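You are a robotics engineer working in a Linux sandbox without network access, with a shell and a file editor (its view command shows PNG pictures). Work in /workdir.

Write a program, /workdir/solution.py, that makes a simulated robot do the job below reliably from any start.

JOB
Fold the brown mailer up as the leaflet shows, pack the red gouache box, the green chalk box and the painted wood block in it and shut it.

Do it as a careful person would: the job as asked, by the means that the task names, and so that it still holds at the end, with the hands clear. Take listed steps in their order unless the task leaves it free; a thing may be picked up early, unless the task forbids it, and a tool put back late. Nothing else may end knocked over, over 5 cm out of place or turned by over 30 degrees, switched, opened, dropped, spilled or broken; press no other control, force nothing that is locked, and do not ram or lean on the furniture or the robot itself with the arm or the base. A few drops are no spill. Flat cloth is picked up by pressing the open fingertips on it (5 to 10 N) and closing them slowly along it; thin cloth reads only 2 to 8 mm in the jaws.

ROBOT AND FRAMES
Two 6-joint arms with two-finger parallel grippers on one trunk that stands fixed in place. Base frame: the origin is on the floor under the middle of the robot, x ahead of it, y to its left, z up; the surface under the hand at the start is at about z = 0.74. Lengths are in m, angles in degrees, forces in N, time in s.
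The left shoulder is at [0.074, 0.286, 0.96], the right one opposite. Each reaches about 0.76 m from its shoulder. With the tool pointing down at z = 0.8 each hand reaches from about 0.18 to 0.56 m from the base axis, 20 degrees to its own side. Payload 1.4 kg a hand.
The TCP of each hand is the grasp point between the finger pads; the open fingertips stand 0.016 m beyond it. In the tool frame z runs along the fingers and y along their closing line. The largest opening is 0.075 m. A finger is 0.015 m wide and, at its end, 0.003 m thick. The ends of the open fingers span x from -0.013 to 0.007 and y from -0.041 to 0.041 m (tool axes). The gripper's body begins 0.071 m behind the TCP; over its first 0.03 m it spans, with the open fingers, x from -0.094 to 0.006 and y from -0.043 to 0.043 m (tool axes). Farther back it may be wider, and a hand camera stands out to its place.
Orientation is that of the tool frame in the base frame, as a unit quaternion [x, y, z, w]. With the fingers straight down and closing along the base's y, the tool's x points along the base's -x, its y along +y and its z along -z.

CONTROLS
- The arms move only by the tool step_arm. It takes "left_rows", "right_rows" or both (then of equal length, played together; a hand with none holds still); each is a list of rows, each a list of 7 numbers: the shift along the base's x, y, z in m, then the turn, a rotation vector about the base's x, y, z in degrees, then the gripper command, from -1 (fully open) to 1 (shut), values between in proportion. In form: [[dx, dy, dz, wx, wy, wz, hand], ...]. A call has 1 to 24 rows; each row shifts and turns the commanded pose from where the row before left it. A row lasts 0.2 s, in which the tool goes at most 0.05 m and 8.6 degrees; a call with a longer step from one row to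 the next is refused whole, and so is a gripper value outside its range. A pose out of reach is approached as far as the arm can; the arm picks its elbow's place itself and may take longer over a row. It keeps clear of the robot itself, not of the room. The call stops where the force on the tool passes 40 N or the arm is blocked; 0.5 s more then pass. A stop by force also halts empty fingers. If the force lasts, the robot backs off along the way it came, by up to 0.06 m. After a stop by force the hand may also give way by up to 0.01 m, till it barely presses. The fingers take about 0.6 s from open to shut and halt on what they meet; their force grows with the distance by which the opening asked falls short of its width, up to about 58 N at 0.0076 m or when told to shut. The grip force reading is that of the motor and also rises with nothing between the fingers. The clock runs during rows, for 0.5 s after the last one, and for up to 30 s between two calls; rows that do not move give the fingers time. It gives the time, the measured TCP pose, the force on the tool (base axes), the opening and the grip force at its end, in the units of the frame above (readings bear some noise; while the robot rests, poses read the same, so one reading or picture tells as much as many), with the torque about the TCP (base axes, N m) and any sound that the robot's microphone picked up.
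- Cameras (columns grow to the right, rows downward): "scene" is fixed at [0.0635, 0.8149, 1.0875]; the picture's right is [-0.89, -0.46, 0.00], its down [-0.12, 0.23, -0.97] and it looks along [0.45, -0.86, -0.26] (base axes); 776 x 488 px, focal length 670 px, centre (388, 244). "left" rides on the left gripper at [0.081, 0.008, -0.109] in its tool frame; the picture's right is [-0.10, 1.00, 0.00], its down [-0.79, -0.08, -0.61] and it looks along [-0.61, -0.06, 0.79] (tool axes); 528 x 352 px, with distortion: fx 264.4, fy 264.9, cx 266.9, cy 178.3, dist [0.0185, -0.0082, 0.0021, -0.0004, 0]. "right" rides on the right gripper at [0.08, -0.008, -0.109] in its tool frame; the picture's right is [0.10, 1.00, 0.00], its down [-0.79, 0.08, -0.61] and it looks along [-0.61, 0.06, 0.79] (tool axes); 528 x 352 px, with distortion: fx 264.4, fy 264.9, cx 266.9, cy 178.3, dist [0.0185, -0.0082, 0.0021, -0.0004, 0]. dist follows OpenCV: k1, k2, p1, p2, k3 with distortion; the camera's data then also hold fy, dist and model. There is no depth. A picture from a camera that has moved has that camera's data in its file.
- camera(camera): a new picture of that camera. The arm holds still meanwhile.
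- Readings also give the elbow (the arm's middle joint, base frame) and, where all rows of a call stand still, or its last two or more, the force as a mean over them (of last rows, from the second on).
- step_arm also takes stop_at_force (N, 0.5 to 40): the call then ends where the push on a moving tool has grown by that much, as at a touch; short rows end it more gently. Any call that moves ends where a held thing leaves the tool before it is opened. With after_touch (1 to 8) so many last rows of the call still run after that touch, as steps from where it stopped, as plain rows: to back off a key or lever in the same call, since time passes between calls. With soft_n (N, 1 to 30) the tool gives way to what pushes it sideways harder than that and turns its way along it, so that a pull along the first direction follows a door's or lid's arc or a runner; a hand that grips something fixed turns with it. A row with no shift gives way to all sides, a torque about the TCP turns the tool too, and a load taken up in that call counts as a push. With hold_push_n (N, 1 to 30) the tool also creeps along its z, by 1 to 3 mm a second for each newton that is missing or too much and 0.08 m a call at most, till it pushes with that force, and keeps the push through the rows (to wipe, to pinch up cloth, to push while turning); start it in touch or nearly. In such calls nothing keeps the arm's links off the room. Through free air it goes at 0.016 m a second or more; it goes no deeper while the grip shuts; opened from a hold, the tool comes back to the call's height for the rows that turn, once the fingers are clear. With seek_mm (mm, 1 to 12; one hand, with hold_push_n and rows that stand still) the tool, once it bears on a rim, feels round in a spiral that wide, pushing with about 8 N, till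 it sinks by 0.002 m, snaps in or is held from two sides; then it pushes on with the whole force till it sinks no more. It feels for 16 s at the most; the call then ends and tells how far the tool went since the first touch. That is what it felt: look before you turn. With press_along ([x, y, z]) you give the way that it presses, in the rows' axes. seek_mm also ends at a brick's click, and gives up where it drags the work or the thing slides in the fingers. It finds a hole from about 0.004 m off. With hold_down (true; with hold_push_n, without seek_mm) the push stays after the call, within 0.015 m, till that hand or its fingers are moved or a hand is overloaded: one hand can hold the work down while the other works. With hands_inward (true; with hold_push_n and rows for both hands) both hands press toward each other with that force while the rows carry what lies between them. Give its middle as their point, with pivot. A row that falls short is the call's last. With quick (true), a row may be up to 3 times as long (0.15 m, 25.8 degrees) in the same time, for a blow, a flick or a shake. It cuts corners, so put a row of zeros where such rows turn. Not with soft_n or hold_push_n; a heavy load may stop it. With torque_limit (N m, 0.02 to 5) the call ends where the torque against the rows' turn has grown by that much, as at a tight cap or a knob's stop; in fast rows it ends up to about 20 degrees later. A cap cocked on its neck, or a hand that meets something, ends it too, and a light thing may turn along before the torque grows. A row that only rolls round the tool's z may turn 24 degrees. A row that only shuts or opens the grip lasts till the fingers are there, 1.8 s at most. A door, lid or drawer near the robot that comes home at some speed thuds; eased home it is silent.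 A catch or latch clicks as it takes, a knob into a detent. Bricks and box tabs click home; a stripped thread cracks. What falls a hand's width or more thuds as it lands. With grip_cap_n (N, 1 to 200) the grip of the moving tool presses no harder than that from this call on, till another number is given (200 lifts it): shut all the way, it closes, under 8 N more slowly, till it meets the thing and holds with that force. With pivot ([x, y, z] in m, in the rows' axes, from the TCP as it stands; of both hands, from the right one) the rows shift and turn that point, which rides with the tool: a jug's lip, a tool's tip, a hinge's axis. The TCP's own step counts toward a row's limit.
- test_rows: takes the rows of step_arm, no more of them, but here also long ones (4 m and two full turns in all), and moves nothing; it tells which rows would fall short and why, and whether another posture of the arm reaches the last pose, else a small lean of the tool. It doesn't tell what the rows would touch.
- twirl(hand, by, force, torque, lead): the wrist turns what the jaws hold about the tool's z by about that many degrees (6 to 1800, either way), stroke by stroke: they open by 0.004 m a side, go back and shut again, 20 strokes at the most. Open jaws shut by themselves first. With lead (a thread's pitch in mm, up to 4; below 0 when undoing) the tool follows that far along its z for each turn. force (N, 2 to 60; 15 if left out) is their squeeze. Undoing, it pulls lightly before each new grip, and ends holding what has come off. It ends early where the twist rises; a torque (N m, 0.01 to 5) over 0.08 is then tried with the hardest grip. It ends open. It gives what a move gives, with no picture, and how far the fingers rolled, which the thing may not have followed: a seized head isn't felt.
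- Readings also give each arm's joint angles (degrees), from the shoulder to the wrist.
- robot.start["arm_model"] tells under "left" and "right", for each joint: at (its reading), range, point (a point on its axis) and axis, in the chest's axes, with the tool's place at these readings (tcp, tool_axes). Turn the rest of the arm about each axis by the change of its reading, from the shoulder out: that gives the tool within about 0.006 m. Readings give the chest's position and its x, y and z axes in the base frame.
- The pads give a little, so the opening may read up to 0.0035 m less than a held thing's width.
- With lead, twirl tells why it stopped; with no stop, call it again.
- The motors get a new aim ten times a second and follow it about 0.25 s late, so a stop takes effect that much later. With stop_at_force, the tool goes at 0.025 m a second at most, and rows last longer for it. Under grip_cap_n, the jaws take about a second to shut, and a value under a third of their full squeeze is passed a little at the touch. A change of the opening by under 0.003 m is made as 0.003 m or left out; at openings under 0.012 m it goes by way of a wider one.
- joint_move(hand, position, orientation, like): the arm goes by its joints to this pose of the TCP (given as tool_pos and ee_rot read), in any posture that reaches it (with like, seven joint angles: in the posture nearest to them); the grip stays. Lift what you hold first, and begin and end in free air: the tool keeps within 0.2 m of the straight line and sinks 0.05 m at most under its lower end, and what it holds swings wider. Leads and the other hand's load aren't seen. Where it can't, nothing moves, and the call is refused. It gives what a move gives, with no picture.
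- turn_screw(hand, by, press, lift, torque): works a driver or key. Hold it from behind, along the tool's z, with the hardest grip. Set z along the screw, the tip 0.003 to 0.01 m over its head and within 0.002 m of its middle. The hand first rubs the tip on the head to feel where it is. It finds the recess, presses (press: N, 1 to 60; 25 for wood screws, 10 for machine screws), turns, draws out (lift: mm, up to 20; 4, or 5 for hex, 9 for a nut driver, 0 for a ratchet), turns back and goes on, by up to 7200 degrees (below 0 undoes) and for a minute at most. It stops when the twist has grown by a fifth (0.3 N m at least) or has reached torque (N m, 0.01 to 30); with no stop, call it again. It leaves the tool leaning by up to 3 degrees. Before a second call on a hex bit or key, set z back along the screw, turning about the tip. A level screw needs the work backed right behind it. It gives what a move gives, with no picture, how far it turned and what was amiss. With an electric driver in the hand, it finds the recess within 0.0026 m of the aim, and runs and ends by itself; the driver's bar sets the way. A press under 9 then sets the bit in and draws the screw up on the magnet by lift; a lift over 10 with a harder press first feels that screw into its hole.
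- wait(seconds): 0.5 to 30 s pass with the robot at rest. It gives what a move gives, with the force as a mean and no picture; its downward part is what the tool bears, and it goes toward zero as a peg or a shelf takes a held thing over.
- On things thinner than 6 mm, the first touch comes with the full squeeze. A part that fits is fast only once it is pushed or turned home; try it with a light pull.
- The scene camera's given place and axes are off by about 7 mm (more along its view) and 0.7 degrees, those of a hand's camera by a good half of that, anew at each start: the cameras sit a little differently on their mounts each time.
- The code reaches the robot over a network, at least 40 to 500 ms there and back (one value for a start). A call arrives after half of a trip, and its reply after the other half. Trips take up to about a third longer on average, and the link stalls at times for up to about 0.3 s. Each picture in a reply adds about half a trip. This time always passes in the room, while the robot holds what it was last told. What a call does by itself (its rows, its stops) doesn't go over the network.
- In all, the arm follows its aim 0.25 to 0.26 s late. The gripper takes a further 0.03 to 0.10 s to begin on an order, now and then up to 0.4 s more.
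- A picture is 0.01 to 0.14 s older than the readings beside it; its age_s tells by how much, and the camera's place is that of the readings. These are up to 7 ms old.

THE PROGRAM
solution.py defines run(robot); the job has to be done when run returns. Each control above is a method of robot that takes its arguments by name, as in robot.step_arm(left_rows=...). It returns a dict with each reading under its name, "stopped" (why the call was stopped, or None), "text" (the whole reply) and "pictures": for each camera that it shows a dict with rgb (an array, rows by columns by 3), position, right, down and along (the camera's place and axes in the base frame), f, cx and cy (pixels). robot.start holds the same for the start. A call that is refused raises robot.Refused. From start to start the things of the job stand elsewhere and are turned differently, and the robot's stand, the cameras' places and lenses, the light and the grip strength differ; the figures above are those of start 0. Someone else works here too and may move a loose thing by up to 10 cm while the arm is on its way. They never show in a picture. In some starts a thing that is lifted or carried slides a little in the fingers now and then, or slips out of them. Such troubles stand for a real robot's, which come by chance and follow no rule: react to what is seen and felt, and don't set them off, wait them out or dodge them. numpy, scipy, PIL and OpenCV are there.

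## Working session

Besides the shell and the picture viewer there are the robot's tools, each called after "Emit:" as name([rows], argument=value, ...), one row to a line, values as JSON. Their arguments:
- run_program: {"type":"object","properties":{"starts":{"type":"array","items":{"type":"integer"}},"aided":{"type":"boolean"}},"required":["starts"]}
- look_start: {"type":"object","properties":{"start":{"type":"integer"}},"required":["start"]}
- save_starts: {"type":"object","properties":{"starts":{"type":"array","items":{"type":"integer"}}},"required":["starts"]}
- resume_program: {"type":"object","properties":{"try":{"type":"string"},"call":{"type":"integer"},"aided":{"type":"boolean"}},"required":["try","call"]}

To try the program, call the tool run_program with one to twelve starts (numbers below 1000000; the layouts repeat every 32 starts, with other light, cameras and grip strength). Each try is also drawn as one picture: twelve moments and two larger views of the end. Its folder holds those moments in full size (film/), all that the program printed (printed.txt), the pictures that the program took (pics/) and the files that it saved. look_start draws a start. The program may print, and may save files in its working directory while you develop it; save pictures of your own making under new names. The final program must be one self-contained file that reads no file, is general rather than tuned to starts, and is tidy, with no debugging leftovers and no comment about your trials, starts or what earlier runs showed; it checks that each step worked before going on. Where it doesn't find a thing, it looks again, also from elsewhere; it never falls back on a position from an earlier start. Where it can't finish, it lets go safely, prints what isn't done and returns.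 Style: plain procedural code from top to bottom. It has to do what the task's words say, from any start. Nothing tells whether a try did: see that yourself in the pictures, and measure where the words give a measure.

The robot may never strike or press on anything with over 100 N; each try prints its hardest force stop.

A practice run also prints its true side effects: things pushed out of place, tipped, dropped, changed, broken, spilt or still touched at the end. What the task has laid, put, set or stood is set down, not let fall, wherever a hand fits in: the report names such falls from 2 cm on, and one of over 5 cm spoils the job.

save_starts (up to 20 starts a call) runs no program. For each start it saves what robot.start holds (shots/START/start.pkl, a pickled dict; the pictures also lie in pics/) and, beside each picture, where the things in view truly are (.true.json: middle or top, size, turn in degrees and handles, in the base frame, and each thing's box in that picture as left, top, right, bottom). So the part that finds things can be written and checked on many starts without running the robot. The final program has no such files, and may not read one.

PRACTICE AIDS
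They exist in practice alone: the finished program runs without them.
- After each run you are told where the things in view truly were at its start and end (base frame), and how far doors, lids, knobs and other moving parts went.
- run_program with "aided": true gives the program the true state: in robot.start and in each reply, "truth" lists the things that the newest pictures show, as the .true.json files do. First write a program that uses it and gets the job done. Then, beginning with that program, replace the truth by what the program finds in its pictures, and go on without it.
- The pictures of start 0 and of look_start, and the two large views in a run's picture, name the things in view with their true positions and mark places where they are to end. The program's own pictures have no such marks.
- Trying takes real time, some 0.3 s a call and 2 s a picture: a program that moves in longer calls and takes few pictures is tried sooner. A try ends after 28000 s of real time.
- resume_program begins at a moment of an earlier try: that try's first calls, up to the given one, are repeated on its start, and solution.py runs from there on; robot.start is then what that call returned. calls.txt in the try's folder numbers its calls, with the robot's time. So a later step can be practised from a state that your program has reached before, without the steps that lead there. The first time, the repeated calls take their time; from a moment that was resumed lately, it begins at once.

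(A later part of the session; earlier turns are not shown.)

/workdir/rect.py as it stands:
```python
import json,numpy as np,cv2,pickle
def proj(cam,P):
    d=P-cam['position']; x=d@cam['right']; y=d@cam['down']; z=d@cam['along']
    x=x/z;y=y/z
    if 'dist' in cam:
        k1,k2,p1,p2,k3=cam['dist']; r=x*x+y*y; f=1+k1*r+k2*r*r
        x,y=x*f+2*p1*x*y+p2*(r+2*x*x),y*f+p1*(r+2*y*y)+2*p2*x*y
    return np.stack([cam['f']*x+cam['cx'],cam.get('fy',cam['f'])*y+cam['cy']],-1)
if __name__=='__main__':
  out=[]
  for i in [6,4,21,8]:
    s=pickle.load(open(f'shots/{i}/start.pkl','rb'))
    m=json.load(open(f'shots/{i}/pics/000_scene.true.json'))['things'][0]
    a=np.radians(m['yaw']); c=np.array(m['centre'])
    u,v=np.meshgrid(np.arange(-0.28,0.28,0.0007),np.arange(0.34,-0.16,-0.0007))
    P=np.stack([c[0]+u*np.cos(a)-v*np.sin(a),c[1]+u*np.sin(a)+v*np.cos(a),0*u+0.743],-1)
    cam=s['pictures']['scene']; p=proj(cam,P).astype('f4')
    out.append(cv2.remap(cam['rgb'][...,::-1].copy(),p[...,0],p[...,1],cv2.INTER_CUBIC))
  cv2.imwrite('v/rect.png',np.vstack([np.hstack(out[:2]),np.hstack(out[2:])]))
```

```bash
cd /workdir; cat dev.py; cat t1.py
```

```text
import numpy as np, pickle, time, sys
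from scipy.spatial.transform import Rotation as Rot, Slerp
np.set_printoptions(precision=4,suppress=True,linewidth=200)
def Rx(d): return Rot.from_euler('x',d,degrees=True).as_matrix()
def Ry(d): return Rot.from_euler('y',d,degrees=True).as_matrix()
def Rz(d): return Rot.from_euler('z',d,degrees=True).as_matrix()
def Rv(ax,d): ax=np.array(ax,float); return Rot.from_rotvec(ax/np.linalg.norm(ax)*np.radians(d)).as_matrix()
DOWN=np.diag([-1.,1,-1])
R0=np.array([[0,0,1.],[0,1,0],[-1,0,0]])
LIM=np.array([[-148,173],[-88,118],[2,175],[-88,88],[2,178],[-118,118.]])
def fk(h,q,links=False):
    s=1 if h=='right' else -1
    R=Rz(s*q[0]); p=np.array([0.06,-0.3*s,0.96])+R@[0.02,0,0]; L=[p]
    R=R@Ry(q[1]); p=p+R@[0,0,0.264]; L.append(p)
    R=R@Ry(q[2]-90); p=p+R@[0.245,0,0.06]; L.append(p)
    R=R@Ry(q[3]); p=p+R@[0.074,0,0]; L.append(p); R5=R
    R=R@Rz(-s*(q[4]-90))@Rx(s*q[5]); p=p+R@[0.1663,0,-0.044]
    if links: return p,R@R0,L,R5
    return p,R@R0
def ik(h,p,R):
    s=1 if h=='right' else -1
    W=p-0.1663*R[:,2]-0.044*R[:,0]-[0.06,-0.3*s,0.96]
    a=np.degrees(np.arctan2(W[1],W[0])); M=Rz(-a)@R@R0.T
    th=np.degrees(np.arctan2(-M[2,0],M[0,0])); ps=np.degrees(np.arcsin(M[1,0])); ph=np.degrees(np.arctan2(-M[1,2],M[1,1]))
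    r=np.hypot(W[0],W[1])-0.02-0.074*np.cos(np.radians(th)); z=W[2]+0.074*np.sin(np.radians(th))
    d=np.hypot(r,z); f=np.hypot(0.245,0.06)
    c=(0.264**2+d*d-f*f)/(2*0.264*d)
    if abs(c)>1: return None,-1000*(d-0.264-f)-5
    e=np.arctan2(z,r)+np.arccos(c); q2=90-np.degrees(e)
    fp=np.degrees(np.arctan2(0.06,0.245)-np.arctan2(z-0.264*np.sin(e),r-0.264*np.cos(e)))
    q=np.array([s*a,q2,fp-q2+90,th-fp,90-s*ps,s*ph])
    return q,min((q-LIM[:,0]).min(),(LIM[:,1]-q).min())
class Bot:
    def __init__(s,robot,cmd=None):
        s.r=robot; s.last=robot.start; s.log=[]; s.truth=s.last.get('truth')
        s.cmd={h:s.pose(h) for h in ('left','right')} if cmd is None else cmd
        s.g={h:1-2*s.last[h+'_finger_gap']/0.075 for h in ('left','right')}
        for h in s.g: s.g[h]=float(np.clip(s.g[h],-1,1))
    def pose(s,h): return np.array(s.last[h+'_tool_pos']),Rot.from_quat(s.last[h+'_ee_rot']).as_matrix()
    def force(s,h): return np.array(s.last[h+'_contact_force'])
    def rows(s,h,p,R,n,g):
        p0,Rr=s.cmd[h]; w=Rot.from_matrix(R@Rr.T).as_rotvec(degrees=True)
        return [[*map(float,(p-p0)/n),*map(float,w/n),float(g)]]*n
    def send(s,rows,**kw):
        r=s.r.step_arm(**{h+'_rows':v for h,v in rows.items()},**kw); s.last=r; s.truth=r.get('truth',s.truth)
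        for h,v in rows.items():
            p,R=s.cmd[h]
            for x in v: p=p+x[:3]; R=Rot.from_rotvec(x[3:6],degrees=True).as_matrix()@R
            s.cmd[h]=(p,R); s.g[h]=v[-1][6]
        open('log.txt','a').write(str({h:np.round(v,4).tolist() for h,v in rows.items()})+str(kw)+'\n'+r['text']+'\n\n')
        for l in r['text'].split('\n'):
            if not l.startswith(('left_','right_','time','chest','left joints','right joints','stops so far')): print('NOTE',l)
        if 'is now the measured one' in r['text']:
            for h in rows: s.cmd[h]=s.pose(h)
        return r
    def go(s,v=0.035,n=None,**kw):
        tg={h:kw.pop(h) for h in ('left','right') if h in kw}; T={}
        for h,t in tg.items():
            t=list(t)+[None]*3
            T[h]=(s.cmd[h][0] if t[0] is None else np.array(t[0],float),s.cmd[h][1] if t[1] is None else t[1],s.g[h] if t[2] is None else t[2])
        if n is None: n=max(1,*[int(np.ceil(max(np.linalg.norm(t[0]-s.cmd[h][0])/v,np.degrees(Rot.from_matrix(t[1]@s.cmd[h][1].T).magnitude())/8))) for h,t in T.items()])
        rows={h:s.rows(h,t[0],t[1],n,t[2]) for h,t in T.items()}
        for i in range(0,n,24): r=s.send({h:x[i:i+24] for h,x in rows.items()},**kw)
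        return r
    def show(s,h,tag=''):
        p,R=s.pose(h); pc,Rc=s.cmd[h]
        print(tag,h[0],'t%.1f'%s.last['time'],'p',p,'e',np.round((p-pc)*1000,1),np.round(Rot.from_matrix(R@Rc.T).as_rotvec(degrees=True),1),'F',s.force(h),'gap',s.last[h+'_finger_gap'])
    def thing(s,n):
        for t in s.truth:
            if t['name']==n: return t
    def angles(s): return {t['name'][13:]:t['now'] for t in s.truth if 'now' in t and abs(t['now'])>0.4}
    def pic(s,c):
        r=s.r.camera(camera=c); s.truth=r.get('truth',s.truth); return r['pictures'][c]
def jac(h,q,tip=0.0):
    p,R=fk(h,q); p=p+tip*R[:,2]; J=np.zeros((6,6))
    for j in range(6):
        p2,R2=fk(h,q+np.eye(6)[j]*1e-3); J[:3,j]=(p2+tip*R2[:,2]-p)/np.radians(1e-3); J[3:,j]=Rot.from_matrix(R2@R.T).as_rotvec()/np.radians(1e-3)
    return J
KP=np.array([80,80,80,10,10,10.]); TIP=0.016
LAG=np.array([0.3,1.45,1.0,1.7,1.5,1.8])
OFF21={'left':np.array([0.94,-0.25,1.63,-2.74,1.58,-3.1]),'right':np.array([-1.84,0.88,0.56,0.53,-0.77,3.42])}
class Rob(Bot):
    """tip-space moves with friction feed-forward"""
    def __init__(s,robot,off=None,state=None):
        Bot.__init__(s,robot); s.off=off or {h:np.zeros(6) for h in s.cmd}
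        s.des={h:s.tip(h) for h in s.cmd}; s.qd={h:s.q(h) for h in s.cmd}; s.dir={h:np.zeros(6) for h in s.cmd}; s.bias={h:np.zeros(6) for h in s.cmd}; s.F={h:np.zeros(3) for h in s.cmd}
        if state: s.__dict__.update(pickle.load(open(state,'rb')))
        elif robot.start['time']>0:
            import glob; key=s.key(); best=(1e9,None,None)
            for f in sorted(glob.glob('/workdir/runs/*/states.pkl')):
                for k,d in pickle.load(open(f,'rb')):
                    if np.abs(k-key).sum()<=best[0]: best=(np.abs(k-key).sum(),f,d)
            print('resumed',best[:2],best[2]['calls']); s.__dict__.update(best[2])
        s.hist=[]
        s.calls=getattr(s,'calls',0)
    def save(s,name): pickle.dump({k:getattr(s,k) for k in('cmd','g','off','des','qd','dir','bias','F','calls')},open('/workdir/states/'+name,'wb')); print('saved',name,'call',s.calls)
    def send(s,rows,**kw): s.calls+=1; return Bot.send(s,rows,**kw)
    def pic(s,c): s.calls+=1; return Bot.pic(s,c)
    def key(s): return np.r_[s.last['time']*0.01,s.last['left_tool_pos'],s.last['right_tool_pos']]
    def mark(s):
        import copy; s.hist.append((s.key(),copy.deepcopy({k:getattr(s,k) for k in('cmd','g','off','des','qd','dir','bias','F','calls','c','M') if hasattr(s,k)}))); pickle.dump(s.hist,open('states.pkl','wb'))
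    def wait(s,t): s.calls+=1; s.last=s.r.wait(seconds=t); s.truth=s.last['truth']; print('wait',t,s.angles()); s.mark()
    def q(s,h): return ik(h,*s.pose(h))[0]
    def tip(s,h): p,R=fk(h,s.q(h)+s.off[h]); return p+TIP*R[:,2],R
    def line(s,h,p=None,R=None,g=None,F=None,n=None,v=0.035,frm=None):
        p0,Ra,g0,F0=frm or (*s.des[h],s.g[h],s.F[h])
        p=p0 if p is None else np.array(p,float); R=Ra if R is None else R; g=g0 if g is None else g; F=F0 if F is None else np.array(F,float)
        w=Rot.from_matrix(R@Ra.T).as_rotvec()
        n=n or max(1,int(np.ceil(max(np.linalg.norm(p-p0)/v,np.degrees(np.linalg.norm(w))/7))))
        return [(p0+(p-p0)*t,Rot.from_rotvec(w*t).as_matrix()@Ra,g,F0+(F-F0)*t) for t in np.arange(1,n+1)/n]
    def poly(s,h,*segs):
        W=[]
        for sg in segs: W+=s.line(h,frm=W[-1] if W else None,**sg)
        return W
    def play(s,kw={},**paths):
        C={}
        for h,W in paths.items():
            C[h]=[s.cmd[h]+(s.g[h],)]
            for p,R,g,F in W:
                q,m=ik(h,p-TIP*R[:,2],R)
                if m<0: print('LIMIT',h,p,q,m)
                J=jac(h,q,TIP); q=q-s.off[h]
                s.dir[h]=np.clip(s.dir[h]+(q-s.qd[h])/0.25,-1,1); s.qd[h]=q
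                C[h].append(fk(h,q+LAG*s.dir[h]+s.bias[h]+np.degrees(J[:3].T@F/KP))+(g,))
            s.des[h]=(p,R); s.F[h]=F
        n=max(len(c) for c in C.values()); rows={h:[] for h in C}
        for i in range(1,n):
            st={}
            for h,c in C.items():
                a,b=c[min(i-1,len(c)-1)],c[min(i,len(c)-1)]; st[h]=np.r_[b[0]-a[0],Rot.from_matrix(b[1]@a[1].T).as_rotvec(degrees=True)],b[2]
            k=max(1,*[int(np.ceil(max(np.linalg.norm(x[:3])/0.049,np.linalg.norm(x[3:])/8.5))) for x,g in st.values()])
            for h,(x,g) in st.items(): rows[h]+=[[*map(float,x/k),float(g)]]*k
        for i in range(0,len(rows[h]),24): r=s.send({h:x[i:i+24] for h,x in rows.items()},**kw)
        s.mark(); return r
    def show(s,h,tag=''):
        p,R=s.tip(h); pc,Rc=s.des[h]
        print(s.calls,tag,h[0],'t%.1f'%s.last['time'],'uvz',np.round(s.loc(p),1),'e',np.round((p-pc)*1000@s.M,1),np.round(Rot.from_matrix(R@Rc.T).as_rotvec(degrees=True)@s.M,1),'F',np.round(s.force(h)@s.M,1),'gap',s.last[h+'_finger_gap'],s.angles(),s.mail())
    def frame(s):
        m=s.thing('brown mailer'); s.c=np.array([*m['centre'][:2],0.74]); s.M=Rz(m['yaw'])
    def mail(s):
        m=s.thing('brown mailer'); return m and (*np.round(s.loc(np.array(m['centre']))).astype(int).tolist(),m['yaw'],m['tilt'])
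    def W(s,u,v,z): return s.c+s.M@[u,v,z]/1000
    def loc(s,p): return (p-s.c)@s.M*1000
OFF15={'left':np.array([1.08,0.79,0.1,-1.28,2.85,-2.14]),'right':np.array([0.4,-1.36,3.28,-4.87,-0.07,5.31])}
from sim import *
from dev import *
import os,time
os.makedirs('/tmp/w',exist_ok=True); os.chdir('/tmp/w')
t0=time.time(); s=Sim(15,render=False); b=Rob(s); b.frame(); W=b.W; M=b.M; L='left';R='right'; s.record(.2)
B=M@Rz(90); RL=B@Rx(-15)@DOWN; o=-RL[:,1]*0.0375/2; RR=B@Rx(25)@DOWN
def P(a,r): a=np.radians(a); return W(-87.4-r*np.cos(a),-85,r*np.sin(a))+o
b.play(left=b.poly(L,dict(p=W(-152,-85,60)+o,R=RL,g=0),dict(p=W(-152,-85,18)+o,n=3)),right=b.poly(R,dict(p=W(30,-10,60),R=RR,g=1),dict(p=W(30,-10,15),n=3),dict(p=W(30,-10,3),n=3),dict(F=[0,0,-12],n=3))); b.show(L); b.show(R)
b.play(left=b.poly(L,dict(p=W(-152,-85,8)+o,n=2),dict(p=W(-152,-85,0)+o,n=3),dict(F=[0,0,-3],n=2),dict(p=W(-141,-85,0)+o,n=4),dict(F=M@[6,0,-3],n=6))); b.show(L,' push')
b.play(left=b.line(L,W(-141,-85,2)+o,F=M@[5,0,0],n=5)); b.show(L,2)
b.play(left=b.line(L,W(-140,-85,8)+o,F=M@[4,0,0],n=4)); b.show(L,8)
b.play(left=b.poly(L,dict(F=M@[9,0,0],n=3),dict(p=P(18,54),n=4))); b.show(L,18)
b.play(left=b.poly(L,dict(p=P(30,52),F=M@[6,0,0],n=3),dict(p=P(38,42),F=[0,0,0],n=3),dict(p=P(50,40),n=2))); b.show(L,50)
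print(s.touched(),time.time()-t0,s.t); s.sheet(n=4,az=170)
```

```bash
cd /workdir; cat sim.py
```

```text
"""Home-made stand-in for the robot and the mailer, for designing motions."""
import numpy as np, mujoco, cv2, json, pickle, copy
from scipy.spatial import ConvexHull
from scipy.spatial.transform import Rotation as Rot
from dev import fk, ik, jac, Rz, R0
H=('left','right'); DT=0.001
def mirror(P): return [(-u,v) for u,v in P[::-1]]
def rect(u0,u1,v0,v1): return [(u0,v0),(u1,v0),(u1,v1),(u0,v1)]
# name: parent, pivot(u,v), axis, outline, hinge length
PAN={'base':(None,(0,0),None,rect(-90.7,90.7,-56.5,56.5),0),
 'front wall':('base',(0,-56.5),(-1,0,0),rect(-87.4,87.4,-125,-56.5),175),
 'back wall':('base',(0,56.5),(1,0,0),rect(-87.4,87.4,56.5,125.7),175),
 'lid':('back wall',(0,125.7),(1,0,0),rect(-79.7,79.7,125.7,235.3),160),
 'tuck flap':('lid',(0,235.3),(1,0,0),[(-76,235.3),(76,235.3),(76,282),(71,294),(59,299),(-59,299),(-71,294),(-76,282)],152)}
for sd,s in(('right',1),('left',-1)):
    f=(lambda P:P) if s>0 else mirror; ax=(0,-s,0)
    ear=[(87.4,60),(139,60),(141.5,62),(141.5,107),(118,122.5),(87.4,122.5)]
    PAN[sd+' back ear']=('back wall',(87.4*s,91.7),ax,f(ear),63)
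    PAN[sd+' front ear']=('front wall',(87.4*s,-91.7),ax,f([(u,-v) for u,v in ear[::-1]]),63)
    PAN[sd+' outer wall']=('base',(90.7*s,0),ax,f(rect(90.7,159.8,-57.5,57.5)),113)
    PAN[sd+' wall top']=(sd+' outer wall',(159.8*s,0),ax,f(rect(159.8,166.7,-52,52)),104)
    PAN[sd+' inner wall']=(sd+' wall top',(166.7*s,0),ax,f([(166.7,-52),(233,-51),(233,51),(166.7,52)]),104)
    PAN[sd+' lid wing']=('lid',(79.7*s,179),ax,f([(79.7,128),(100,131),(120,143),(135,160),(143,176),(143,208),(79.7,231)]),103)
ITEMS={'red gouache box':((78,46,17),(150,30,40)),'green chalk box':((72,42,16),(15,80,55)),'painted wood block':((66,50,16),(150,195,215))}
def fpiece(levels,s):
    return np.array([(x,s*y,z) for z,x0,y0,y1 in levels for x in(x0,6) for y in(y0,y1)])/1000
FING=[[(16,-5,0,2.2),(0,-24,0,4.8),(-10,-34,0,6.5)],[(-10,-34,0,6.5),(-20,-44,.3,10),(-34,-64,1,17)],[(-34,-64,1,17),(-46,-97,2,22),(-55,-97,2,24)],[(-55,-50,2,24),(-70,-50,2,24)]]
def box(c,h): return np.array([(c[0]+a*h[0],c[1]+b*h[1],c[2]+d*h[2]) for a in(-1,1) for b in(-1,1) for d in(-1,1)],float)
def cyl(a,b,r,n=8):
    a=np.array(a,float);b=np.array(b,float);d=(b-a)/np.linalg.norm(b-a);e=np.cross(d,[.3,.5,.8]);e/=np.linalg.norm(e);f=np.cross(d,e)
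    return np.array([p+r*(e*np.cos(t)+f*np.sin(t)) for p in(a,b) for t in np.arange(n)*2*np.pi/n])
def faces(V):
    h=ConvexHull(V); out={}
    for eq,s in zip(h.equations,h.simplices): out.setdefault(tuple(np.round(eq,4)),set()).update(s)
    F=[]
    for eq,ix in out.items():
        n=np.array(eq[:3]); P=V[list(ix)]; c=P.mean(0); e=P[0]-c; f=np.cross(n,e); F.append((n,P[np.argsort(np.arctan2((P-c)@f,(P-c)@e))]))
    return F
S=lambda x:' '.join('%.6g'%v for v in np.ravel(x))
CAMS={'left':([.081,.008,-.109],[[-.0995,.995,0],[-.7885,-.0789,-.6099],[-.6069,-.0607,.7925]]),'right':([.08,-.008,-.109],[[.0995,.995,0],[-.7885,.0789,-.6099],[-.6069,.0607,.7925]])}
class Refused(Exception): pass
class Sim:
    Refused=Refused
    def __init__(s,start=15,mailer=None,err=0,seed=0,mu=1.0,kc=0.8,keep=0.56,edge=None,aided=True,render=True,fric=1.0):
        rng=s.rng=np.random.default_rng(seed); st=pickle.load(open(f'/workdir/shots/{start}/start.pkl','rb')); T={}
        for c in('scene','left','right'):
            for t in json.load(open(f'/workdir/shots/{start}/pics/000_{c}.true.json'))['things']: T[t['name']]=t
        mx,my,yaw=mailer or (*T['brown mailer']['centre'][:2],T['brown mailer']['yaw'])
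        s.edge=edge or EDGE.get(start,mx-0.19); s.keep=keep; s.aided=aided; s.render=render; s.vis=[]; A=[]
        def geom(body,V,col,fr=0.5,mass=None,ct=1,ca=1,pr=0,name=''):
            n=len(A); A.append(f'<mesh name="m{n}" vertex="{S(V)}"/>'); s.vis.append((body,faces(np.array(V)),col,np.array(V)))
            return f'<geom name="{name}#{n}" type="mesh" mesh="m{n}" friction="{fr} .005 .0001" priority="{pr}" contype="{ct}" conaffinity="{ca}" mass="{mass or 0}"/>'
        W=f'<geom name="table" type="box" pos="{s.edge+.5} 0 .69" size=".5 .9 .05" friction=".6 .005 .0001"/>'; s.vis.append(('world',faces(box((s.edge+.5,0,.72),(.5,.9,.02))),(120,160,135),None))
        W+=geom('world',box((.045,0,.8615),(.105,.5,.0315)),(55,55,60),name='platform')
        lx=s.edge+.5; W+=geom('world',np.array([(lx+a,y,z) for y in(-.2,.2) for a,z in((0,.74),(.004,.74),(.17,1.02),(.174,1.02))]),(235,235,228),name='leaflet')
        I=lambda m,p=(0,0,0),i=1e-3:f'<inertial pos="{S(p)}" mass="{m}" diaginertia="{i} {i} {i}"/>'
        s.fr={}
        for h in H:
            g=1 if h=='right' else -1; ct=2 if g>0 else 4; kw=dict(ct=ct,ca=7-ct)
            fl=np.radians([.3,1.45,1.0,1.7,1.5,1.8])*[80,80,80,10,10,10]*fric*(1+err*rng.uniform(-.2,.2,6)); s.fr[h]=fl
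            J=lambda j,ax:f'<joint name="{h}{j}" axis="{S(ax)}" armature="{.032 if j<3 else .003}" damping="{5 if j<3 else 1.2}" frictionloss="{fl[j]}" solreffriction=".004 1" solimpfriction=".99 .999 .001" stiffness="{80 if j<3 else 10}" ref="{90 if j in(2,4) else 0}"/>'
            B=lambda n,p:f'<body name="{h}{n}" pos="{S(p)}" gravcomp="1">'
            W+=B(0,(.06,-.3*g,.96))+J(0,(0,0,g))+I(.3)+geom(h+'0',cyl((0,0,-.065),(0,0,.03),.04),(50,50,52),ct=0,ca=0)
            W+=B(1,(.02,0,0))+J(1,(0,1,0))+I(1.47,(0,0,.13),.01)+geom(h+'1',cyl((0,0,0),(0,0,.28),.035),(215,215,215),name=h+' upper',ct=0,ca=0)
            W+=B(2,(0,0,.264))+J(2,(0,1,0))+I(.98,(.12,0,.05),.006)+geom(h+'2',cyl((0,0,.05),(.245,0,.06),.032),(215,215,215),name=h+' fore',**kw)
            W+=B(3,(.245,0,.06))+J(3,(0,1,0))+I(.47,(.05,0,.04))+geom(h+'3',cyl((0,-.035,0),(0,.035,0),.032),(50,50,52),name=h+' wrist',**kw)+geom(h+'3',cyl((.074,0,.03),(.074,0,.095),.031),(50,50,52),name=h+' motor',**kw)
            W+=B(4,(.074,0,0))+J(4,(0,0,-g))+I(.4,(.01,0,0))+geom(h+'4',cyl((-.025,0,0),(.04,0,0),.029),(50,50,52),name=h+' wrist',**kw)
            W+=B(5,(0,0,0))+J(5,(g,0,0))+I(.55,(.07,0,0))
            t=h+'tool'; W+=f'<body name="{t}" pos=".1663 0 -.044" xyaxes="0 0 -1 0 1 0" gravcomp="1">'
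            W+=geom(t,box((-.044,0,-.078),(.05,.043,.007)),(50,50,52),name=h+' body',**kw)+geom(t,cyl((-.044,0,-.085),(-.044,0,-.128),.029),(50,50,52),name=h+' body',**kw)+geom(t,box((-.083,0,-.097),(.01,.012,.013)),(50,50,52),name=h+' body',**kw)
            n0=len(s.vis); W+=geom(t,cyl((-.02,0,-.122),(.08,-.008*g,-.122),.005,4),(50,50,52),name=h+' stalk',**kw)+geom(t,box((.089,-.008*g,-.12),(.014,.014,.014)),(50,50,52),name=h+' camera',**kw)
            s.__dict__.setdefault('own',{})[h]=(n0,n0+1)
            for k in(1,-1):
                W+=f'<body name="{h}f{k}" gravcomp="1"><joint name="{h}f{k}" type="slide" axis="0 {k} 0" armature=".3" damping="150"/>'+I(.07,(-.03,0,-.04),1e-4)+''.join(geom(f'{h}f{k}',fpiece(L,k),(45,45,48),fr=mu,pr=1,name=f'{h} finger{k}.{i}',**kw) for i,L in enumerate(FING))+'</body>'
            W+='</body>'*7
        def panel(n):
            par,pv,ax,P,L=PAN[n]; P=np.array(P,float); V=np.array([(*(p-pv),z) for p in P for z in(-1.5,1.5)])/1000; m=ConvexHull(P).volume*.45e-6
            if par: o=f'<body name="{n}" pos="{S((np.array(pv)-PAN[par][1])/1000)} 0"><joint name="{n}" axis="{S(ax)}" stiffness="{kc*L/1000}" damping="{L*2e-5}" armature="2e-5" range="-60 178"/>'
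            else: o=f'<body name="base" pos="{mx} {my} .7415" euler="0 0 {yaw}"><freejoint/>'
            return o+geom(n,V,(195,160,118),fr=.4,mass=m,name=n)+''.join(panel(c) for c in PAN if PAN[c][0]==n)+'</body>'
        W+=panel('base')
        for n,(sz,col) in ITEMS.items():
            t=T[n]; W+=f'<body name="{n}" pos="{S(t["centre"][:2])} {.74+sz[2]/2000}" euler="0 0 {t["yaw"]}"><freejoint/>'+geom(n,box((0,0,0),np.array(sz)/2000),col,mass=.05,name=n)+'</body>'
        X=''.join(f'<exclude body1="{a}" body2="{b}"/>' for sd in H for a,b in[(sd+' outer wall',sd+' inner wall'),('back wall',sd+' lid wing'),(sd+' back ear',sd+' lid wing'),(sd+' back ear','lid'),(sd+' back ear',sd+' front ear')])
        E=''.join(f'<joint joint1="{h}f1" joint2="{h}f-1" solref=".003 1" solimp=".99 .999 .001"/>' for h in H)
        s.m=m=mujoco.MjModel.from_xml_string(f'<mujoco><option timestep="{DT}" integrator="implicitfast" cone="elliptic" impratio="20" noslip_iterations="2"><flag multiccd="enable"/></option><default><geom solref=".003 1" solimp=".97 .995 .0005"/></default><asset>{"".join(A)}</asset><worldbody>{W}</worldbody><contact>{X}</contact><equality>{E}</equality></mujoco>')
        s.d=d=mujoco.MjData(m); s.qa={h:[m.joint(f'{h}{j}').qposadr[0] for j in range(6)] for h in H}
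        s.fa={h:[(m.joint(f'{h}f{k}').qposadr[0],m.joint(f'{h}f{k}').dofadr[0]) for k in(1,-1)] for h in H}
        s.cr=[n for n in PAN if n!='base']; s.ca=np.array([m.joint(n).qposadr[0] for n in s.cr]); s.cd=np.array([m.joint(n).dofadr[0] for n in s.cr])
        s.off={}; s.mount={}; s.cmd={}; s.g={}; s.gs={}; s.qc={}
        for h in H:
            s.cmd[h]=(np.array(st[h+'_tool_pos']),Rot.from_quat(st[h+'_ee_rot']).as_matrix()); q=ik(h,*s.cmd[h])[0]; s.qc[h]=q
            o=rng.normal(0,2.3,6)*[.6,.5,.7,1.2,1,1.2]; J=jac(h,ik(h,np.array([.36,.1 if h=='left' else -.1,.78]),np.diag([-1.,1,-1]))[0])[:3,:3]; Jf=jac(h,ik(h,np.array([.36,.1 if h=='left' else -.1,.78]),np.diag([-1.,1,-1]))[0])[:3]
            o[:3]-=np.degrees(np.linalg.solve(J,Jf@np.radians(o)-rng.normal(0,.003,3))); s.off[h]=o*err
            s.mount[h]=(err*rng.normal(0,.0023,3),Rot.from_rotvec(err*rng.normal(0,.25,3),degrees=True).as_matrix())
            d.qpos[s.qa[h]]=m.qpos_spring[s.qa[h]]=np.radians(q+s.off[h]); s.g[h]=-1; s.gs[h]=.075
            for a,_ in s.fa[h]: d.qpos[a]=.0375
        s.scene={k:v for k,v in st['pictures']['scene'].items() if k!='rgb'}; s.mount['scene']=(err*rng.normal(0,.004,3),Rot.from_rotvec(err*rng.normal(0,.4,3),degrees=True).as_matrix())
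        s.lock={h:False for h in H}; s.sounds=[]; s.t=0; s.queue=[]; s.film=[]; s.filmdt=None; s.touch={}; s.peak=0; s.cap={h:58 for h in H}; s.F={h:np.zeros(3) for h in H}; s.ncalls=0; s.amin=np.zeros(len(s.cr)); s.amax=np.zeros(len(s.cr)); s.hook=None
        s.gname=[m.geom(i).name.split('#')[0] for i in range(m.ngeom)]
        mujoco.mj_forward(m,d); s.run(.1); s.t=0; s.start=s.reply(); s.start['pictures']={c:s.picture(c) for c in('scene',)+H} if render else {}
    def ang(s): return dict(zip(s.cr,np.degrees(s.d.qpos[s.ca])))
    def run(s,T,target=None):
        m,d=s.m,s.d; n=int(round(T/.005)); q0=dict(s.qc); f6=np.zeros(6)
        for i in range(n):
            if target: s.qc={h:q0[h]+(target[h]-q0[h])*(i+1)/n for h in H}
            s.queue.append((dict(s.qc),dict(s.g))); qc,g=s.queue[0] if len(s.queue)<30 else s.queue.pop(0)
            for h in H:
                m.qpos_spring[s.qa[h]]=np.radians(qc[h]+s.off[h]); want=.0375*(1-g[h]) if g[h]<1 else -.008
                s.gs[h]+=np.clip(want-s.gs[h],-.000625,.000625); gap=sum(d.qpos[a] for a,_ in s.fa[h])
                f=np.clip(7600*(s.gs[h]-gap),-s.cap[h],58)+(20000*-gap if gap<0 else 0)
                for _,a in s.fa[h]: d.qfrc_applied[a]=f
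            th=d.qpos[s.ca]; r=m.qpos_spring[s.ca]; y=np.radians(15)
            r=np.maximum(r,s.keep*(th-y)*(th>y)-(th<=y)*9); r=np.minimum(r,th+y+np.abs(r)*.5); m.qpos_spring[s.ca]=r
            s.amin=np.minimum(s.amin,th); s.amax=np.maximum(s.amax,th)
            for h in H:
                i0,i1,i2=[s.cr.index(h+x) for x in(' outer wall',' wall top',' inner wall')]; a=th[[i0,i1,i2]]
                tip=-69.1*np.cos(a[0])-6.9*np.cos(a[0]+a[1])-67*np.cos(a.sum()); z=69.1*np.sin(a[0])+6.9*np.sin(a[0]+a[1])+67*np.sin(a.sum())
                if not s.lock[h] and a.sum()>4.3 and tip<10.5 and z<5:
                    s.lock[h]=True; s.sounds.append('click')
                    for k in(i0,i1,i2): j=m.joint(s.cr[k]); j.stiffness[0]=3; m.dof_damping[s.cd[k]]=.02
                if s.lock[h]: m.qpos_spring[s.ca[[i0,i1,i2]]]=np.pi/2
            mujoco.mj_step(m,d,5); s.t+=.005
            if i%4==0:
                F={h:np.zeros(3) for h in H}
                for k in range(d.ncon):
                    c=d.contact[k]; a,b=s.gname[c.geom1],s.gname[c.geom2]
                    ra,rb=[x.split()[-1].startswith(('finger','body','camera','stalk','wrist','motor','fore')) for x in(a,b)]
                    if ra or rb or 'leaflet' in(a,b) or 'platform' in(a,b):
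                        mujoco.mj_contactForce(m,d,k,f6); f=c.frame.reshape(3,3).T@f6[:3]
                        if ra: F[a.split()[0]]-=f
                        if rb: F[b.split()[0]]+=f
                        key=(a,b) if ra else (b,a); s.touch[key]=max(s.touch.get(key,0),f6[0])
                s.F=F; s.peak=max(s.peak,*[np.linalg.norm(f) for f in F.values()])
            if s.filmdt and s.t>=len(s.film)*s.filmdt+s.film0: s.film.append((s.t,d.xpos.copy(),d.xmat.copy(),s.ang()))
    def record(s,dt): s.film=[]; s.filmdt=dt; s.film0=s.t
    def q(s,h): return np.degrees(s.d.qpos[s.qa[h]])-s.off[h]
    def gap(s,h): return max(0,sum(s.d.qpos[a] for a,_ in s.fa[h]))
    def truth(s):
        out=[]
        for n,b in[('brown mailer','base')]+[(n,n) for n in ITEMS]:
            b=s.d.body(b); R=b.xmat.reshape(3,3); out.append(dict(name=n,centre=b.xpos.tolist(),yaw=round(float(np.degrees(np.arctan2(R[1,0],R[0,0]))),1),tilt=round(float(np.degrees(np.arccos(min(1,R[2,2]))))),size=list(np.array(ITEMS.get(n,[(181,113,3)])[0])/1000)))
        return out+[dict(name='brown mailer '+n,now=round(float(a),1)) for n,a in s.ang().items()]
    def reply(s,stopped=None,note=''):
        r=dict(stopped=stopped,time=round(s.t,1),pictures={},text='time: %.1f'%s.t+note+(''.join('\nsound: '+x for x in s.sounds))); s.sounds=[]
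        for h in H:
            q=s.q(h); p,R=fk(h,q); r.update({h+'_tool_pos':np.round(p,4).tolist(),h+'_ee_rot':np.round(Rot.from_matrix(R).as_quat(),3).tolist(),h+'_contact_force':np.round(s.F[h],1).tolist(),h+'_finger_gap':round(s.gap(h),4),h+'_gripper_force':round(max(0,-s.d.qfrc_applied[s.fa[h][0][1]]),1),h+'_joint angles':np.round(np.insert(q,2,0),1).tolist()})
        if s.aided: r['truth']=s.truth()
        s.ncalls+=1
        if s.hook: s.hook(s)
        return r
    def step_arm(s,left_rows=None,right_rows=None,grip_cap_n=None,stop_at_force=None):
        rows={h:v for h,v in zip(H,(left_rows,right_rows)) if v}; n=len(next(iter(rows.values()))); assert 1<=n<=24 and all(len(v)==n for v in rows.values())
        for h,v in rows.items():
            if grip_cap_n: s.cap[h]=min(58,grip_cap_n)
            for x in v:
                if np.linalg.norm(x[:3])>.05 or np.linalg.norm(x[3:6])>8.6 or abs(x[6])>1: raise Refused('row too long')
        s.run(.1); note=''
        for i in range(n):
            tg=dict(s.qc)
            for h,v in rows.items():
                x=v[i]; c=(s.cmd[h][0]+x[:3],Rot.from_rotvec(x[3:6],degrees=True).as_matrix()@s.cmd[h][1]); q,mg=ik(h,*c)
                if mg<0: note+=f'\n{h} hand out of reach, approached as far as the arm can: row {i+1} {q}'; continue
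                s.cmd[h]=c; tg[h]=q; s.g[h]=x[6]
            s.run(.2,tg)
            if note: break
        s.run(.5); return s.reply(note=note)
    def wait(s,seconds): s.run(seconds); return s.reply()
    def camera(s,camera):
        s.run(.1); r=dict(stopped=None,text='taken',pictures={camera:s.picture(camera) if s.render else None}); s.ncalls+=1
        if s.aided: r['truth']=s.truth()
        return r
    def picture(s,c):
        dp,dR=s.mount[c]
        if c=='scene':
            cam=dict(s.scene); A=dR@np.array([cam['right'],cam['down'],cam['along']]).T; p=cam['position']+dp; size=(776,488); skip=()
        else:
            pc,Ac=map(np.array,CAMS[c]); p,R=fk(c,s.q(c)); A=R@Ac.T
            cam=dict(position=p+R@pc,right=A[:,0],down=A[:,1],along=A[:,2],f=264.4,fy=264.4,cx=266.9,cy=178.3,dist=np.zeros(5),age_s=.03)
            p,R=fk(c,s.q(c)+s.off[c]); p=p+R@(pc+dp); A=R@dR@Ac.T; size=(528,352); skip=s.own[c]
        im=s.draw(p,A,cam['f']*2,(cam['cx']*2+.5,cam['cy']*2+.5),(size[0]*2,size[1]*2),skip=skip)
        im=cv2.GaussianBlur(cv2.resize(im,size,interpolation=cv2.INTER_AREA),(0,0),.6)+s.rng.normal(0,2.5,(size[1],size[0],3))
        cam['rgb']=np.clip(im,0,255).astype('u1'); return cam
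    def draw(s,p,A,f,c,size,xs=None,skip=(),outline=False):
        xp,xm=xs or (s.d.xpos,s.d.xmat); im=np.full((size[1],size[0],3),(170,165,160),'f4'); Z=np.zeros((size[1],size[0]),'f4'); light=np.array([-.35,.45,.82])
        X=((np.arange(size[0])-c[0])/f).astype('f4'); Y=((np.arange(size[1])-c[1])/f).astype('f4')
        for k,(b,F,col,_) in enumerate(s.vis):
            if k in skip: continue
            i=s.m.body(b).id; R=xm[i].reshape(3,3); Rc=A.T@R; t=A.T@(xp[i]-p)
            for n,P in F:
                Q=P@Rc.T+t; nc=Rc@n; dd=nc@Q[0]
                if dd>-1e-6 or Q[:,2].max()<.02: continue
                if Q[:,2].min()<.02:
                    L=[]
                    for a,e in zip(Q,np.roll(Q,-1,0)):
                        if a[2]>=.02: L.append(a)
                        if (a[2]>=.02)!=(e[2]>=.02): L.append(a+(e-a)*(.02-a[2])/(e[2]-a[2]))
                    Q=np.array(L)
                g=Q[:,:2]/Q[:,2:]*f+c; x0,y0=np.maximum(np.floor(g.min(0)).astype(int),0); x1,y1=np.minimum(np.ceil(g.max(0)).astype(int)+1,size)
                if x1<=x0 or y1<=y0: continue
                mk=np.zeros((y1-y0,x1-x0),'u1'); pts=np.round((g-(x0,y0))*16).astype('i4'); cv2.fillConvexPoly(mk,pts,1,shift=4)
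                if outline: cv2.polylines(mk,[pts],True,2,shift=4)
                w=np.minimum((nc[0]*X[None,x0:x1]+nc[1]*Y[y0:y1,None]+nc[2])/dd,1/Q[:,2].min()); ok=(mk>0)&(w>Z[y0:y1,x0:x1]); Z[y0:y1,x0:x1][ok]=w[ok]
                sh=.55+.2*(R@n)[2]+.3*max(0,(R@n)@light); sh*=.45 if b in PAN and abs(n[2])<.5 else 1
                cc=np.array(col)*sh*(2.2 if outline and col[0]<60 and b not in ITEMS else 1)
                if outline and b.startswith('left') and b not in PAN: cc=cc*(.8,.9,1.35)
                im[y0:y1,x0:x1][ok]=cc
                if outline: im[y0:y1,x0:x1][ok&(mk==2)]=cc*.6
        return im
    def view(s,az=200,el=30,dist=.6,at=None,size=(400,320),xs=None):
        at=(xs[0] if xs else s.d.xpos)[s.m.body('base').id]+[0,0,.06] if at is None else np.array(at); a,e=np.radians([az,el]); z=-np.array([np.cos(a)*np.cos(e),np.sin(a)*np.cos(e),np.sin(e)]); x=np.cross(z,[0,0,1]); x/=np.linalg.norm(x)
        return np.clip(s.draw(at-z*dist,np.c_[x,np.cross(z,x),z],size[0]*1.45,(size[0]/2,size[1]/2),size,xs,skip=(1,),outline=True),0,255).astype('u1')[...,::-1].copy()
    def sheet(s,name='v/f.png',n=12,cols=4,t0=None,t1=None,**kw):
        F=[f for f in s.film if (t0 is None or f[0]>=t0) and (t1 is None or f[0]<=t1)]; ims=[]
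        for i in np.linspace(0,len(F)-1,n).round().astype(int):
            t,xp,xm,a=F[i]; im=s.view(xs=(xp,xm),**kw); cv2.putText(im,'%.1f'%t,(4,16),0,.55,(0,0,255),2); ims.append(im)
        cv2.imwrite('/workdir/'+name,np.vstack([np.hstack(ims[i:i+cols]) for i in range(0,n,cols)]))
    def touched(s,least=.05):
        t=s.touch; s.touch={}; p=s.peak; s.peak=0; return 'peak %.0f '%p+'; '.join(f'{a}|{b} {f:.1f}' for (a,b),f in t.items() if f>least)
    def snapshot(s): return copy.deepcopy({k:v for k,v in s.__dict__.items() if k not in('vis','film','hook')})
    def restore(s,snap): s.__dict__.update(copy.deepcopy(snap))
EDGE={0:.28,1:.25,4:.16,6:.15,9:.29,11:.14,13:.2,17:.19,20:.245,22:.3,27:.25,29:.12,15:.235}
```

View /workdir/start0/pics/000_scene.png

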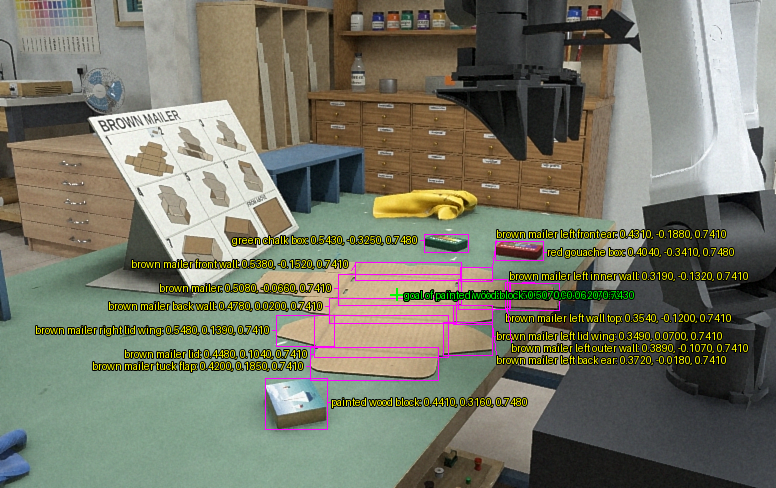

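```bash
cd /workdir; ls v runs runs/014_start15 runs/014_start15/pics; cat fit0.py; cat geo.py; cat sheet.py; cat last; cat shots/15/pics/000_scene.true.json | head -c 5000
```

```text
runs:
002_start1
004_start6
005_start2
006_start15
006_start2
006_start21
007_start21
008_start21
009_start15
010_start15
011_start15
012_start15
013_start15
014_start15

runs/014_start15:
calls.txt
film
film.png
log.txt
pics
printed.txt
solution.py
states.pkl

runs/014_start15/pics:
012_left.json
012_left.png
029_left.json
029_left.png

v:
a.png
all.png
f.png
leaf.png
rect.png
s.png
import json,numpy as np,cv2,pickle
from scipy.optimize import least_squares
from scipy.ndimage import map_coordinates as mc
from dev import *
from rect import proj
half=[(0,-125),(118,-125),(141,-108),(141,-61),(139,-58),(163,-57),(163,-52),(234,-51),(234,51),(163,52),(163,57),(139,58),(141,61),(141,108),(118,123.5),(84,125.7),(100,130),(120,143),(135,160),(143,176),(143,208),(80,231),(76,236),(76,282),(71,294),(59,299),(0,299)]
poly=np.array(half+[(-u,v) for u,v in half[::-1][1:-1]])/1000
def samples(poly,step=0.004):
    P=[];N=[]
    for a,b in zip(poly,np.roll(poly,-1,0)):
        L=np.linalg.norm(b-a); n=int(L/step)
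        if L<0.008: continue
        for t in (np.arange(n)+.5)/n: P.append(a+(b-a)*t); N.append([(b-a)[1]/L,-(b-a)[0]/L])
    return np.array(P),np.array(N)
PS,NS=samples(poly)
def moved(cam,x):
    R=Rot.from_rotvec(x[:3]).as_matrix(); c=dict(cam)
    for k in('right','down','along'): c[k]=R@cam[k]
    c['position']=cam['position']+x[3:]; return c
def fit(cam,c,yaw,ret=False):
    im=cv2.GaussianBlur(cam['rgb'].astype('f4'),(0,0),0.7); f=(im[...,0]-im[...,1])/(im.sum(2)+20); lum=im.sum(2)/3
    R=Rz(yaw); P=np.c_[PS,0*PS[:,0]+0.0015]@R.T+[c[0],c[1],0.7415]; N=np.c_[NS,0*NS[:,0]]@R.T
    x=np.zeros(6)
    for rad in [30,25,15,8,5,3,3]:
        cm=moved(cam,x); Q=P.copy(); Q[((cm['position']-P)*N).sum(1)>0,2]=0.74
        p=proj(cm,Q); t=proj(cm,Q+1e-3*np.cross(N,[0,0,1]))-p; n=np.c_[t[:,1],-t[:,0]]; n/=np.linalg.norm(n,axis=1)[:,None]; n*=np.sign(((proj(cm,Q+1e-3*N)-p)*n).sum(1))[:,None]
        s=np.arange(-rad-3,rad+3.1,0.5); G=p[:,None]+s[None,:,None]*n[:,None]
        F=mc(f,[G[...,1],G[...,0]],order=1,cval=np.nan); 
        d=F[:,4:-8]-F[:,8:-4]; d[~((F[:,:-12]>0.03)&(F[:,12:]<-0.03))]=0; d=np.nan_to_num(d)
        k=d.argmax(1); ok=d.max(1)>0.04; tg=p+s[6:-6][k][:,None]*n
        def res(x): return np.r_[((proj(moved(cam,x),Q[ok])-tg[ok])*n[ok]).sum(1),x[3:]/0.01]
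        r=least_squares(res,x,loss='cauchy',f_scale=max(rad/4,.5),x_scale=[.01]*3+[.003]*3); x=r.x
    if ret: return moved(cam,x),ok,tg,Q
    return x,ok.sum(),np.median(abs(r.fun))
def loadcam(p):
    c={k:(np.array(v) if isinstance(v,list) else v) for k,v in json.load(open(p+'.json')).items()}; c['rgb']=cv2.imread(p+'.png')[...,::-1].copy(); return c
if __name__=='__main__':
    np.set_printoptions(precision=1)
    for i in [2,4,6,8,11,15,16,18,21,23]:
        s=pickle.load(open(f'shots/{i}/start.pkl','rb')); m=json.load(open(f'shots/{i}/pics/000_scene.true.json'))['things'][0]
        o=''
        for h in ['scene','left','right']:
            x,n,e=fit(s['pictures'][h],m['centre'],m['yaw']); o+=f' {h[0]} {np.degrees(x[:3])} {x[3:]*1000} {n} {e:.2f}'
        print(i,o)
    for p in ['000_right','005_right','007_right','019_right']:
        x,n,e=fit(loadcam('runs/005_start2/pics/'+p),[0.364,-0.041],-94); print(p,np.degrees(x[:3]),x[3:]*1000,n,e)
import json,numpy as np,collections
acc=collections.defaultdict(list)
for i in range(32):
    T={}
    for c in ['scene','left','right']:
        for t in json.load(open(f'shots/{i}/pics/000_{c}.true.json'))['things']: T[t['name']]=t
    m=T['brown mailer']; c=np.array(m['centre']); 
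    a=np.radians(m['yaw'])
    if 'brown mailer tuck flap' in T:
        d=np.array(T['brown mailer tuck flap']['handles'][0])-c; a=np.arctan2(d[1],d[0])-np.pi/2
    R=np.array([[np.cos(a),-np.sin(a),0],[np.sin(a),np.cos(a),0],[0,0,1]])
    print(i,m['centre'],m['yaw'],[(T[n]['centre'][:2],T[n]['yaw']) if n in T else None for n in ['red gouache box','green chalk box','painted wood block']], json.load(open(f'shots/{i}/pics/000_scene.json'))['position'])
    for n,t in T.items():
        if 'pivot' in t:
            acc[n].append(np.r_[R.T@(np.array(t['centre'])-c),R.T@(np.array(t['pivot'])-c),R.T@np.array(t['axis']),R.T@(np.array(t.get('handles',[c])[0])-c),t['shut_open']])
np.set_printoptions(precision=1,suppress=True,linewidth=200)
for n,v in sorted(acc.items()):
    v=np.array(v).mean(0); print(n[13:].ljust(20),len(acc[n]),'c',v[:2]*1000,'piv',v[3:6]*1000,'ax',v[6:9],'h',v[9:11]*1000,v[12:])
import sys,glob,cv2,numpy as np
d=sorted(glob.glob('/workdir/runs/*'))[-1] if len(sys.argv)<2 or sys.argv[1]=='-' else glob.glob('/workdir/runs/'+sys.argv[1]+'*')[0]
fs=[f for f in sorted(glob.glob(d+'/pics/*.png')) if '/000_' not in f]
if len(sys.argv)>2: fs=[f for f in fs if any(k in f.split('/')[-1] for k in sys.argv[2:])]
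ims=[]
for f in fs:
    im=cv2.imread(f)
    im=cv2.resize(im,(528,352),interpolation=cv2.INTER_AREA) if im.shape[1]!=528 else im
    cv2.putText(im,f.split('/')[-1][:-4],(4,16),0,0.55,(0,255,255),2); ims.append(im)
n=min(3,len(ims))
while len(ims)%n: ims.append(0*ims[0])
cv2.imwrite('/workdir/v/s.png',np.vstack([np.hstack(ims[i:i+n]) for i in range(0,len(ims),n)]))
#!/bin/bash
d=$(ls -d /workdir/runs/* | sort | tail -1); echo $d; grep -v '^\s*$' $d/printed.txt | cut -c1-${1:-260}
{"time_s": 0.0, "things": [{"name": "brown mailer", "centre": [0.4, -0.052, 0.741], "size": [0.181, 0.113, 0.003], "yaw": -86.0, "tilt": 0, "foot_top_z": [0.74, 0.743], "box": [384, 270, 480, 325]}, {"name": "red gouache box", "centre": [0.382, -0.353, 0.748], "size": [0.078, 0.046, 0.017], "yaw": -162.0, "tilt": 0, "foot_top_z": [0.74, 0.757], "box": [461, 228, 505, 243]}, {"name": "brown mailer inside", "top": [0.404, -0.051, 0.743], "size": [0.137, 0.086], "yaw": -86.0}, {"name": "green chalk box", "centre": [0.55, -0.374, 0.748], "size": [0.072, 0.042, 0.016], "yaw": -155.0, "tilt": 0, "foot_top_z": [0.74, 0.756], "box": [385, 217, 422, 231]}, {"name": "painted wood block", "centre": [0.47, 0.342, 0.748], "size": [0.066, 0.05, 0.016], "yaw": 14.0, "tilt": 0, "foot_top_z": [0.74, 0.756], "box": [224, 406, 304, 454]}, {"name": "brown mailer left front ear", "centre": [0.303, 0.055, 0.741], "handles": [[0.305, 0.074, 0.741]], "moves": "turns", "axis": [1.0, 0.07, 0.0], "pivot": [0.302, 0.029, 0.741], "now": -0.0, "shut_open": [90.0, 0.0], "box": [461, 323, 514, 347]}, {"name": "brown mailer left outer wall", "centre": [0.391, 0.074, 0.741], "moves": "turns", "axis": [1.0, 0.07, 0.0], "pivot": [0.394, 0.039, 0.741], "now": -0.0, "shut_open": [90.0, 0.0], "box": [368, 314, 464, 349]}, {"name": "brown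 mailer left wall top", "centre": [0.389, 0.111, 0.741], "moves": "turns", "axis": [1.0, 0.07, 0.0], "pivot": [0.389, 0.108, 0.741], "now": 0.0, "shut_open": [90.0, 0.0], "box": [370, 336, 454, 350]}, {"name": "brown mailer left inner wall", "centre": [0.386, 0.149, 0.741], "handles": [[0.384, 0.175, 0.741]], "moves": "turns", "axis": [1.0, 0.07, 0.0], "pivot": [0.389, 0.115, 0.741], "now": 0.0, "shut_open": [90.0, 0.0], "box": [357, 339, 453, 378]}, {"name": "brown mailer front wall", "centre": [0.309, -0.058, 0.741], "moves": "turns", "axis": [-0.07, 1.0, 0.0], "pivot": [0.343, -0.055, 0.741], "now": 0.0, "shut_open": [90.0, 0.0], "box": [464, 278, 522, 331]}, {"name": "brown mailer left back ear", "centre": [0.482, 0.067, 0.741], "handles": [[0.476, 0.086, 0.741]], "moves": "turns", "axis": [1.0, 0.07, 0.0], "pivot": [0.485, 0.042, 0.741], "now": 0.0, "shut_open": [90.0, 0.0], "box": [334, 308, 382, 330]}, {"name": "brown mailer right front ear", "centre": [0.318, -0.17, 0.741], "handles": [[0.323, -0.189, 0.741]], "moves": "turns", "axis": [-1.0, -0.07, 0.0], "pivot": [0.314, -0.145, 0.741], "now": -0.0, "shut_open": [90.0, 0.0], "box": [481, 267, 521, 282]}, {"name": "brown mailer back wall", "centre": [0.491, -0.045, 0.741], "moves": "turns", "axis": [0.07, -1.0, 0.0], "pivot": [0.456, -0.048, 0.741], "now": -0.0, "shut_open": [90.0, 0.0], "box": [337, 267, 411, 315]}, {"name": "brown mailer right outer wall", "centre": [0.408, -0.177, 0.741], "moves": "turns", "axis": [-1.0, -0.07, 0.0], "pivot": [0.406, -0.142, 0.741], "now": -0.0, "shut_open": [90.0, 0.0], "box": [411, 257, 485, 277]}, {"name": "brown mailer left lid wing", "centre": [0.573, 0.065, 0.741], "handles": [[0.582, 0.092, 0.741]], "moves": "turns", "axis": [1.0, 0.07, 0.0], "pivot": [0.573, 0.04, 0.741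], "now": 0.0, "shut_open": [90.0, 0.0], "box": [270, 298, 338, 320]}, {"name": "brown mailer right wall top", "centre": [0.411, -0.215, 0.741], "moves": "turns", "axis": [-1.0, -0.07, 0.0], "pivot": [0.411, -0.211, 0.741], "now": 0.0, "shut_open": [90.0, 0.0], "box": [422, 256, 483, 263]}]}
```

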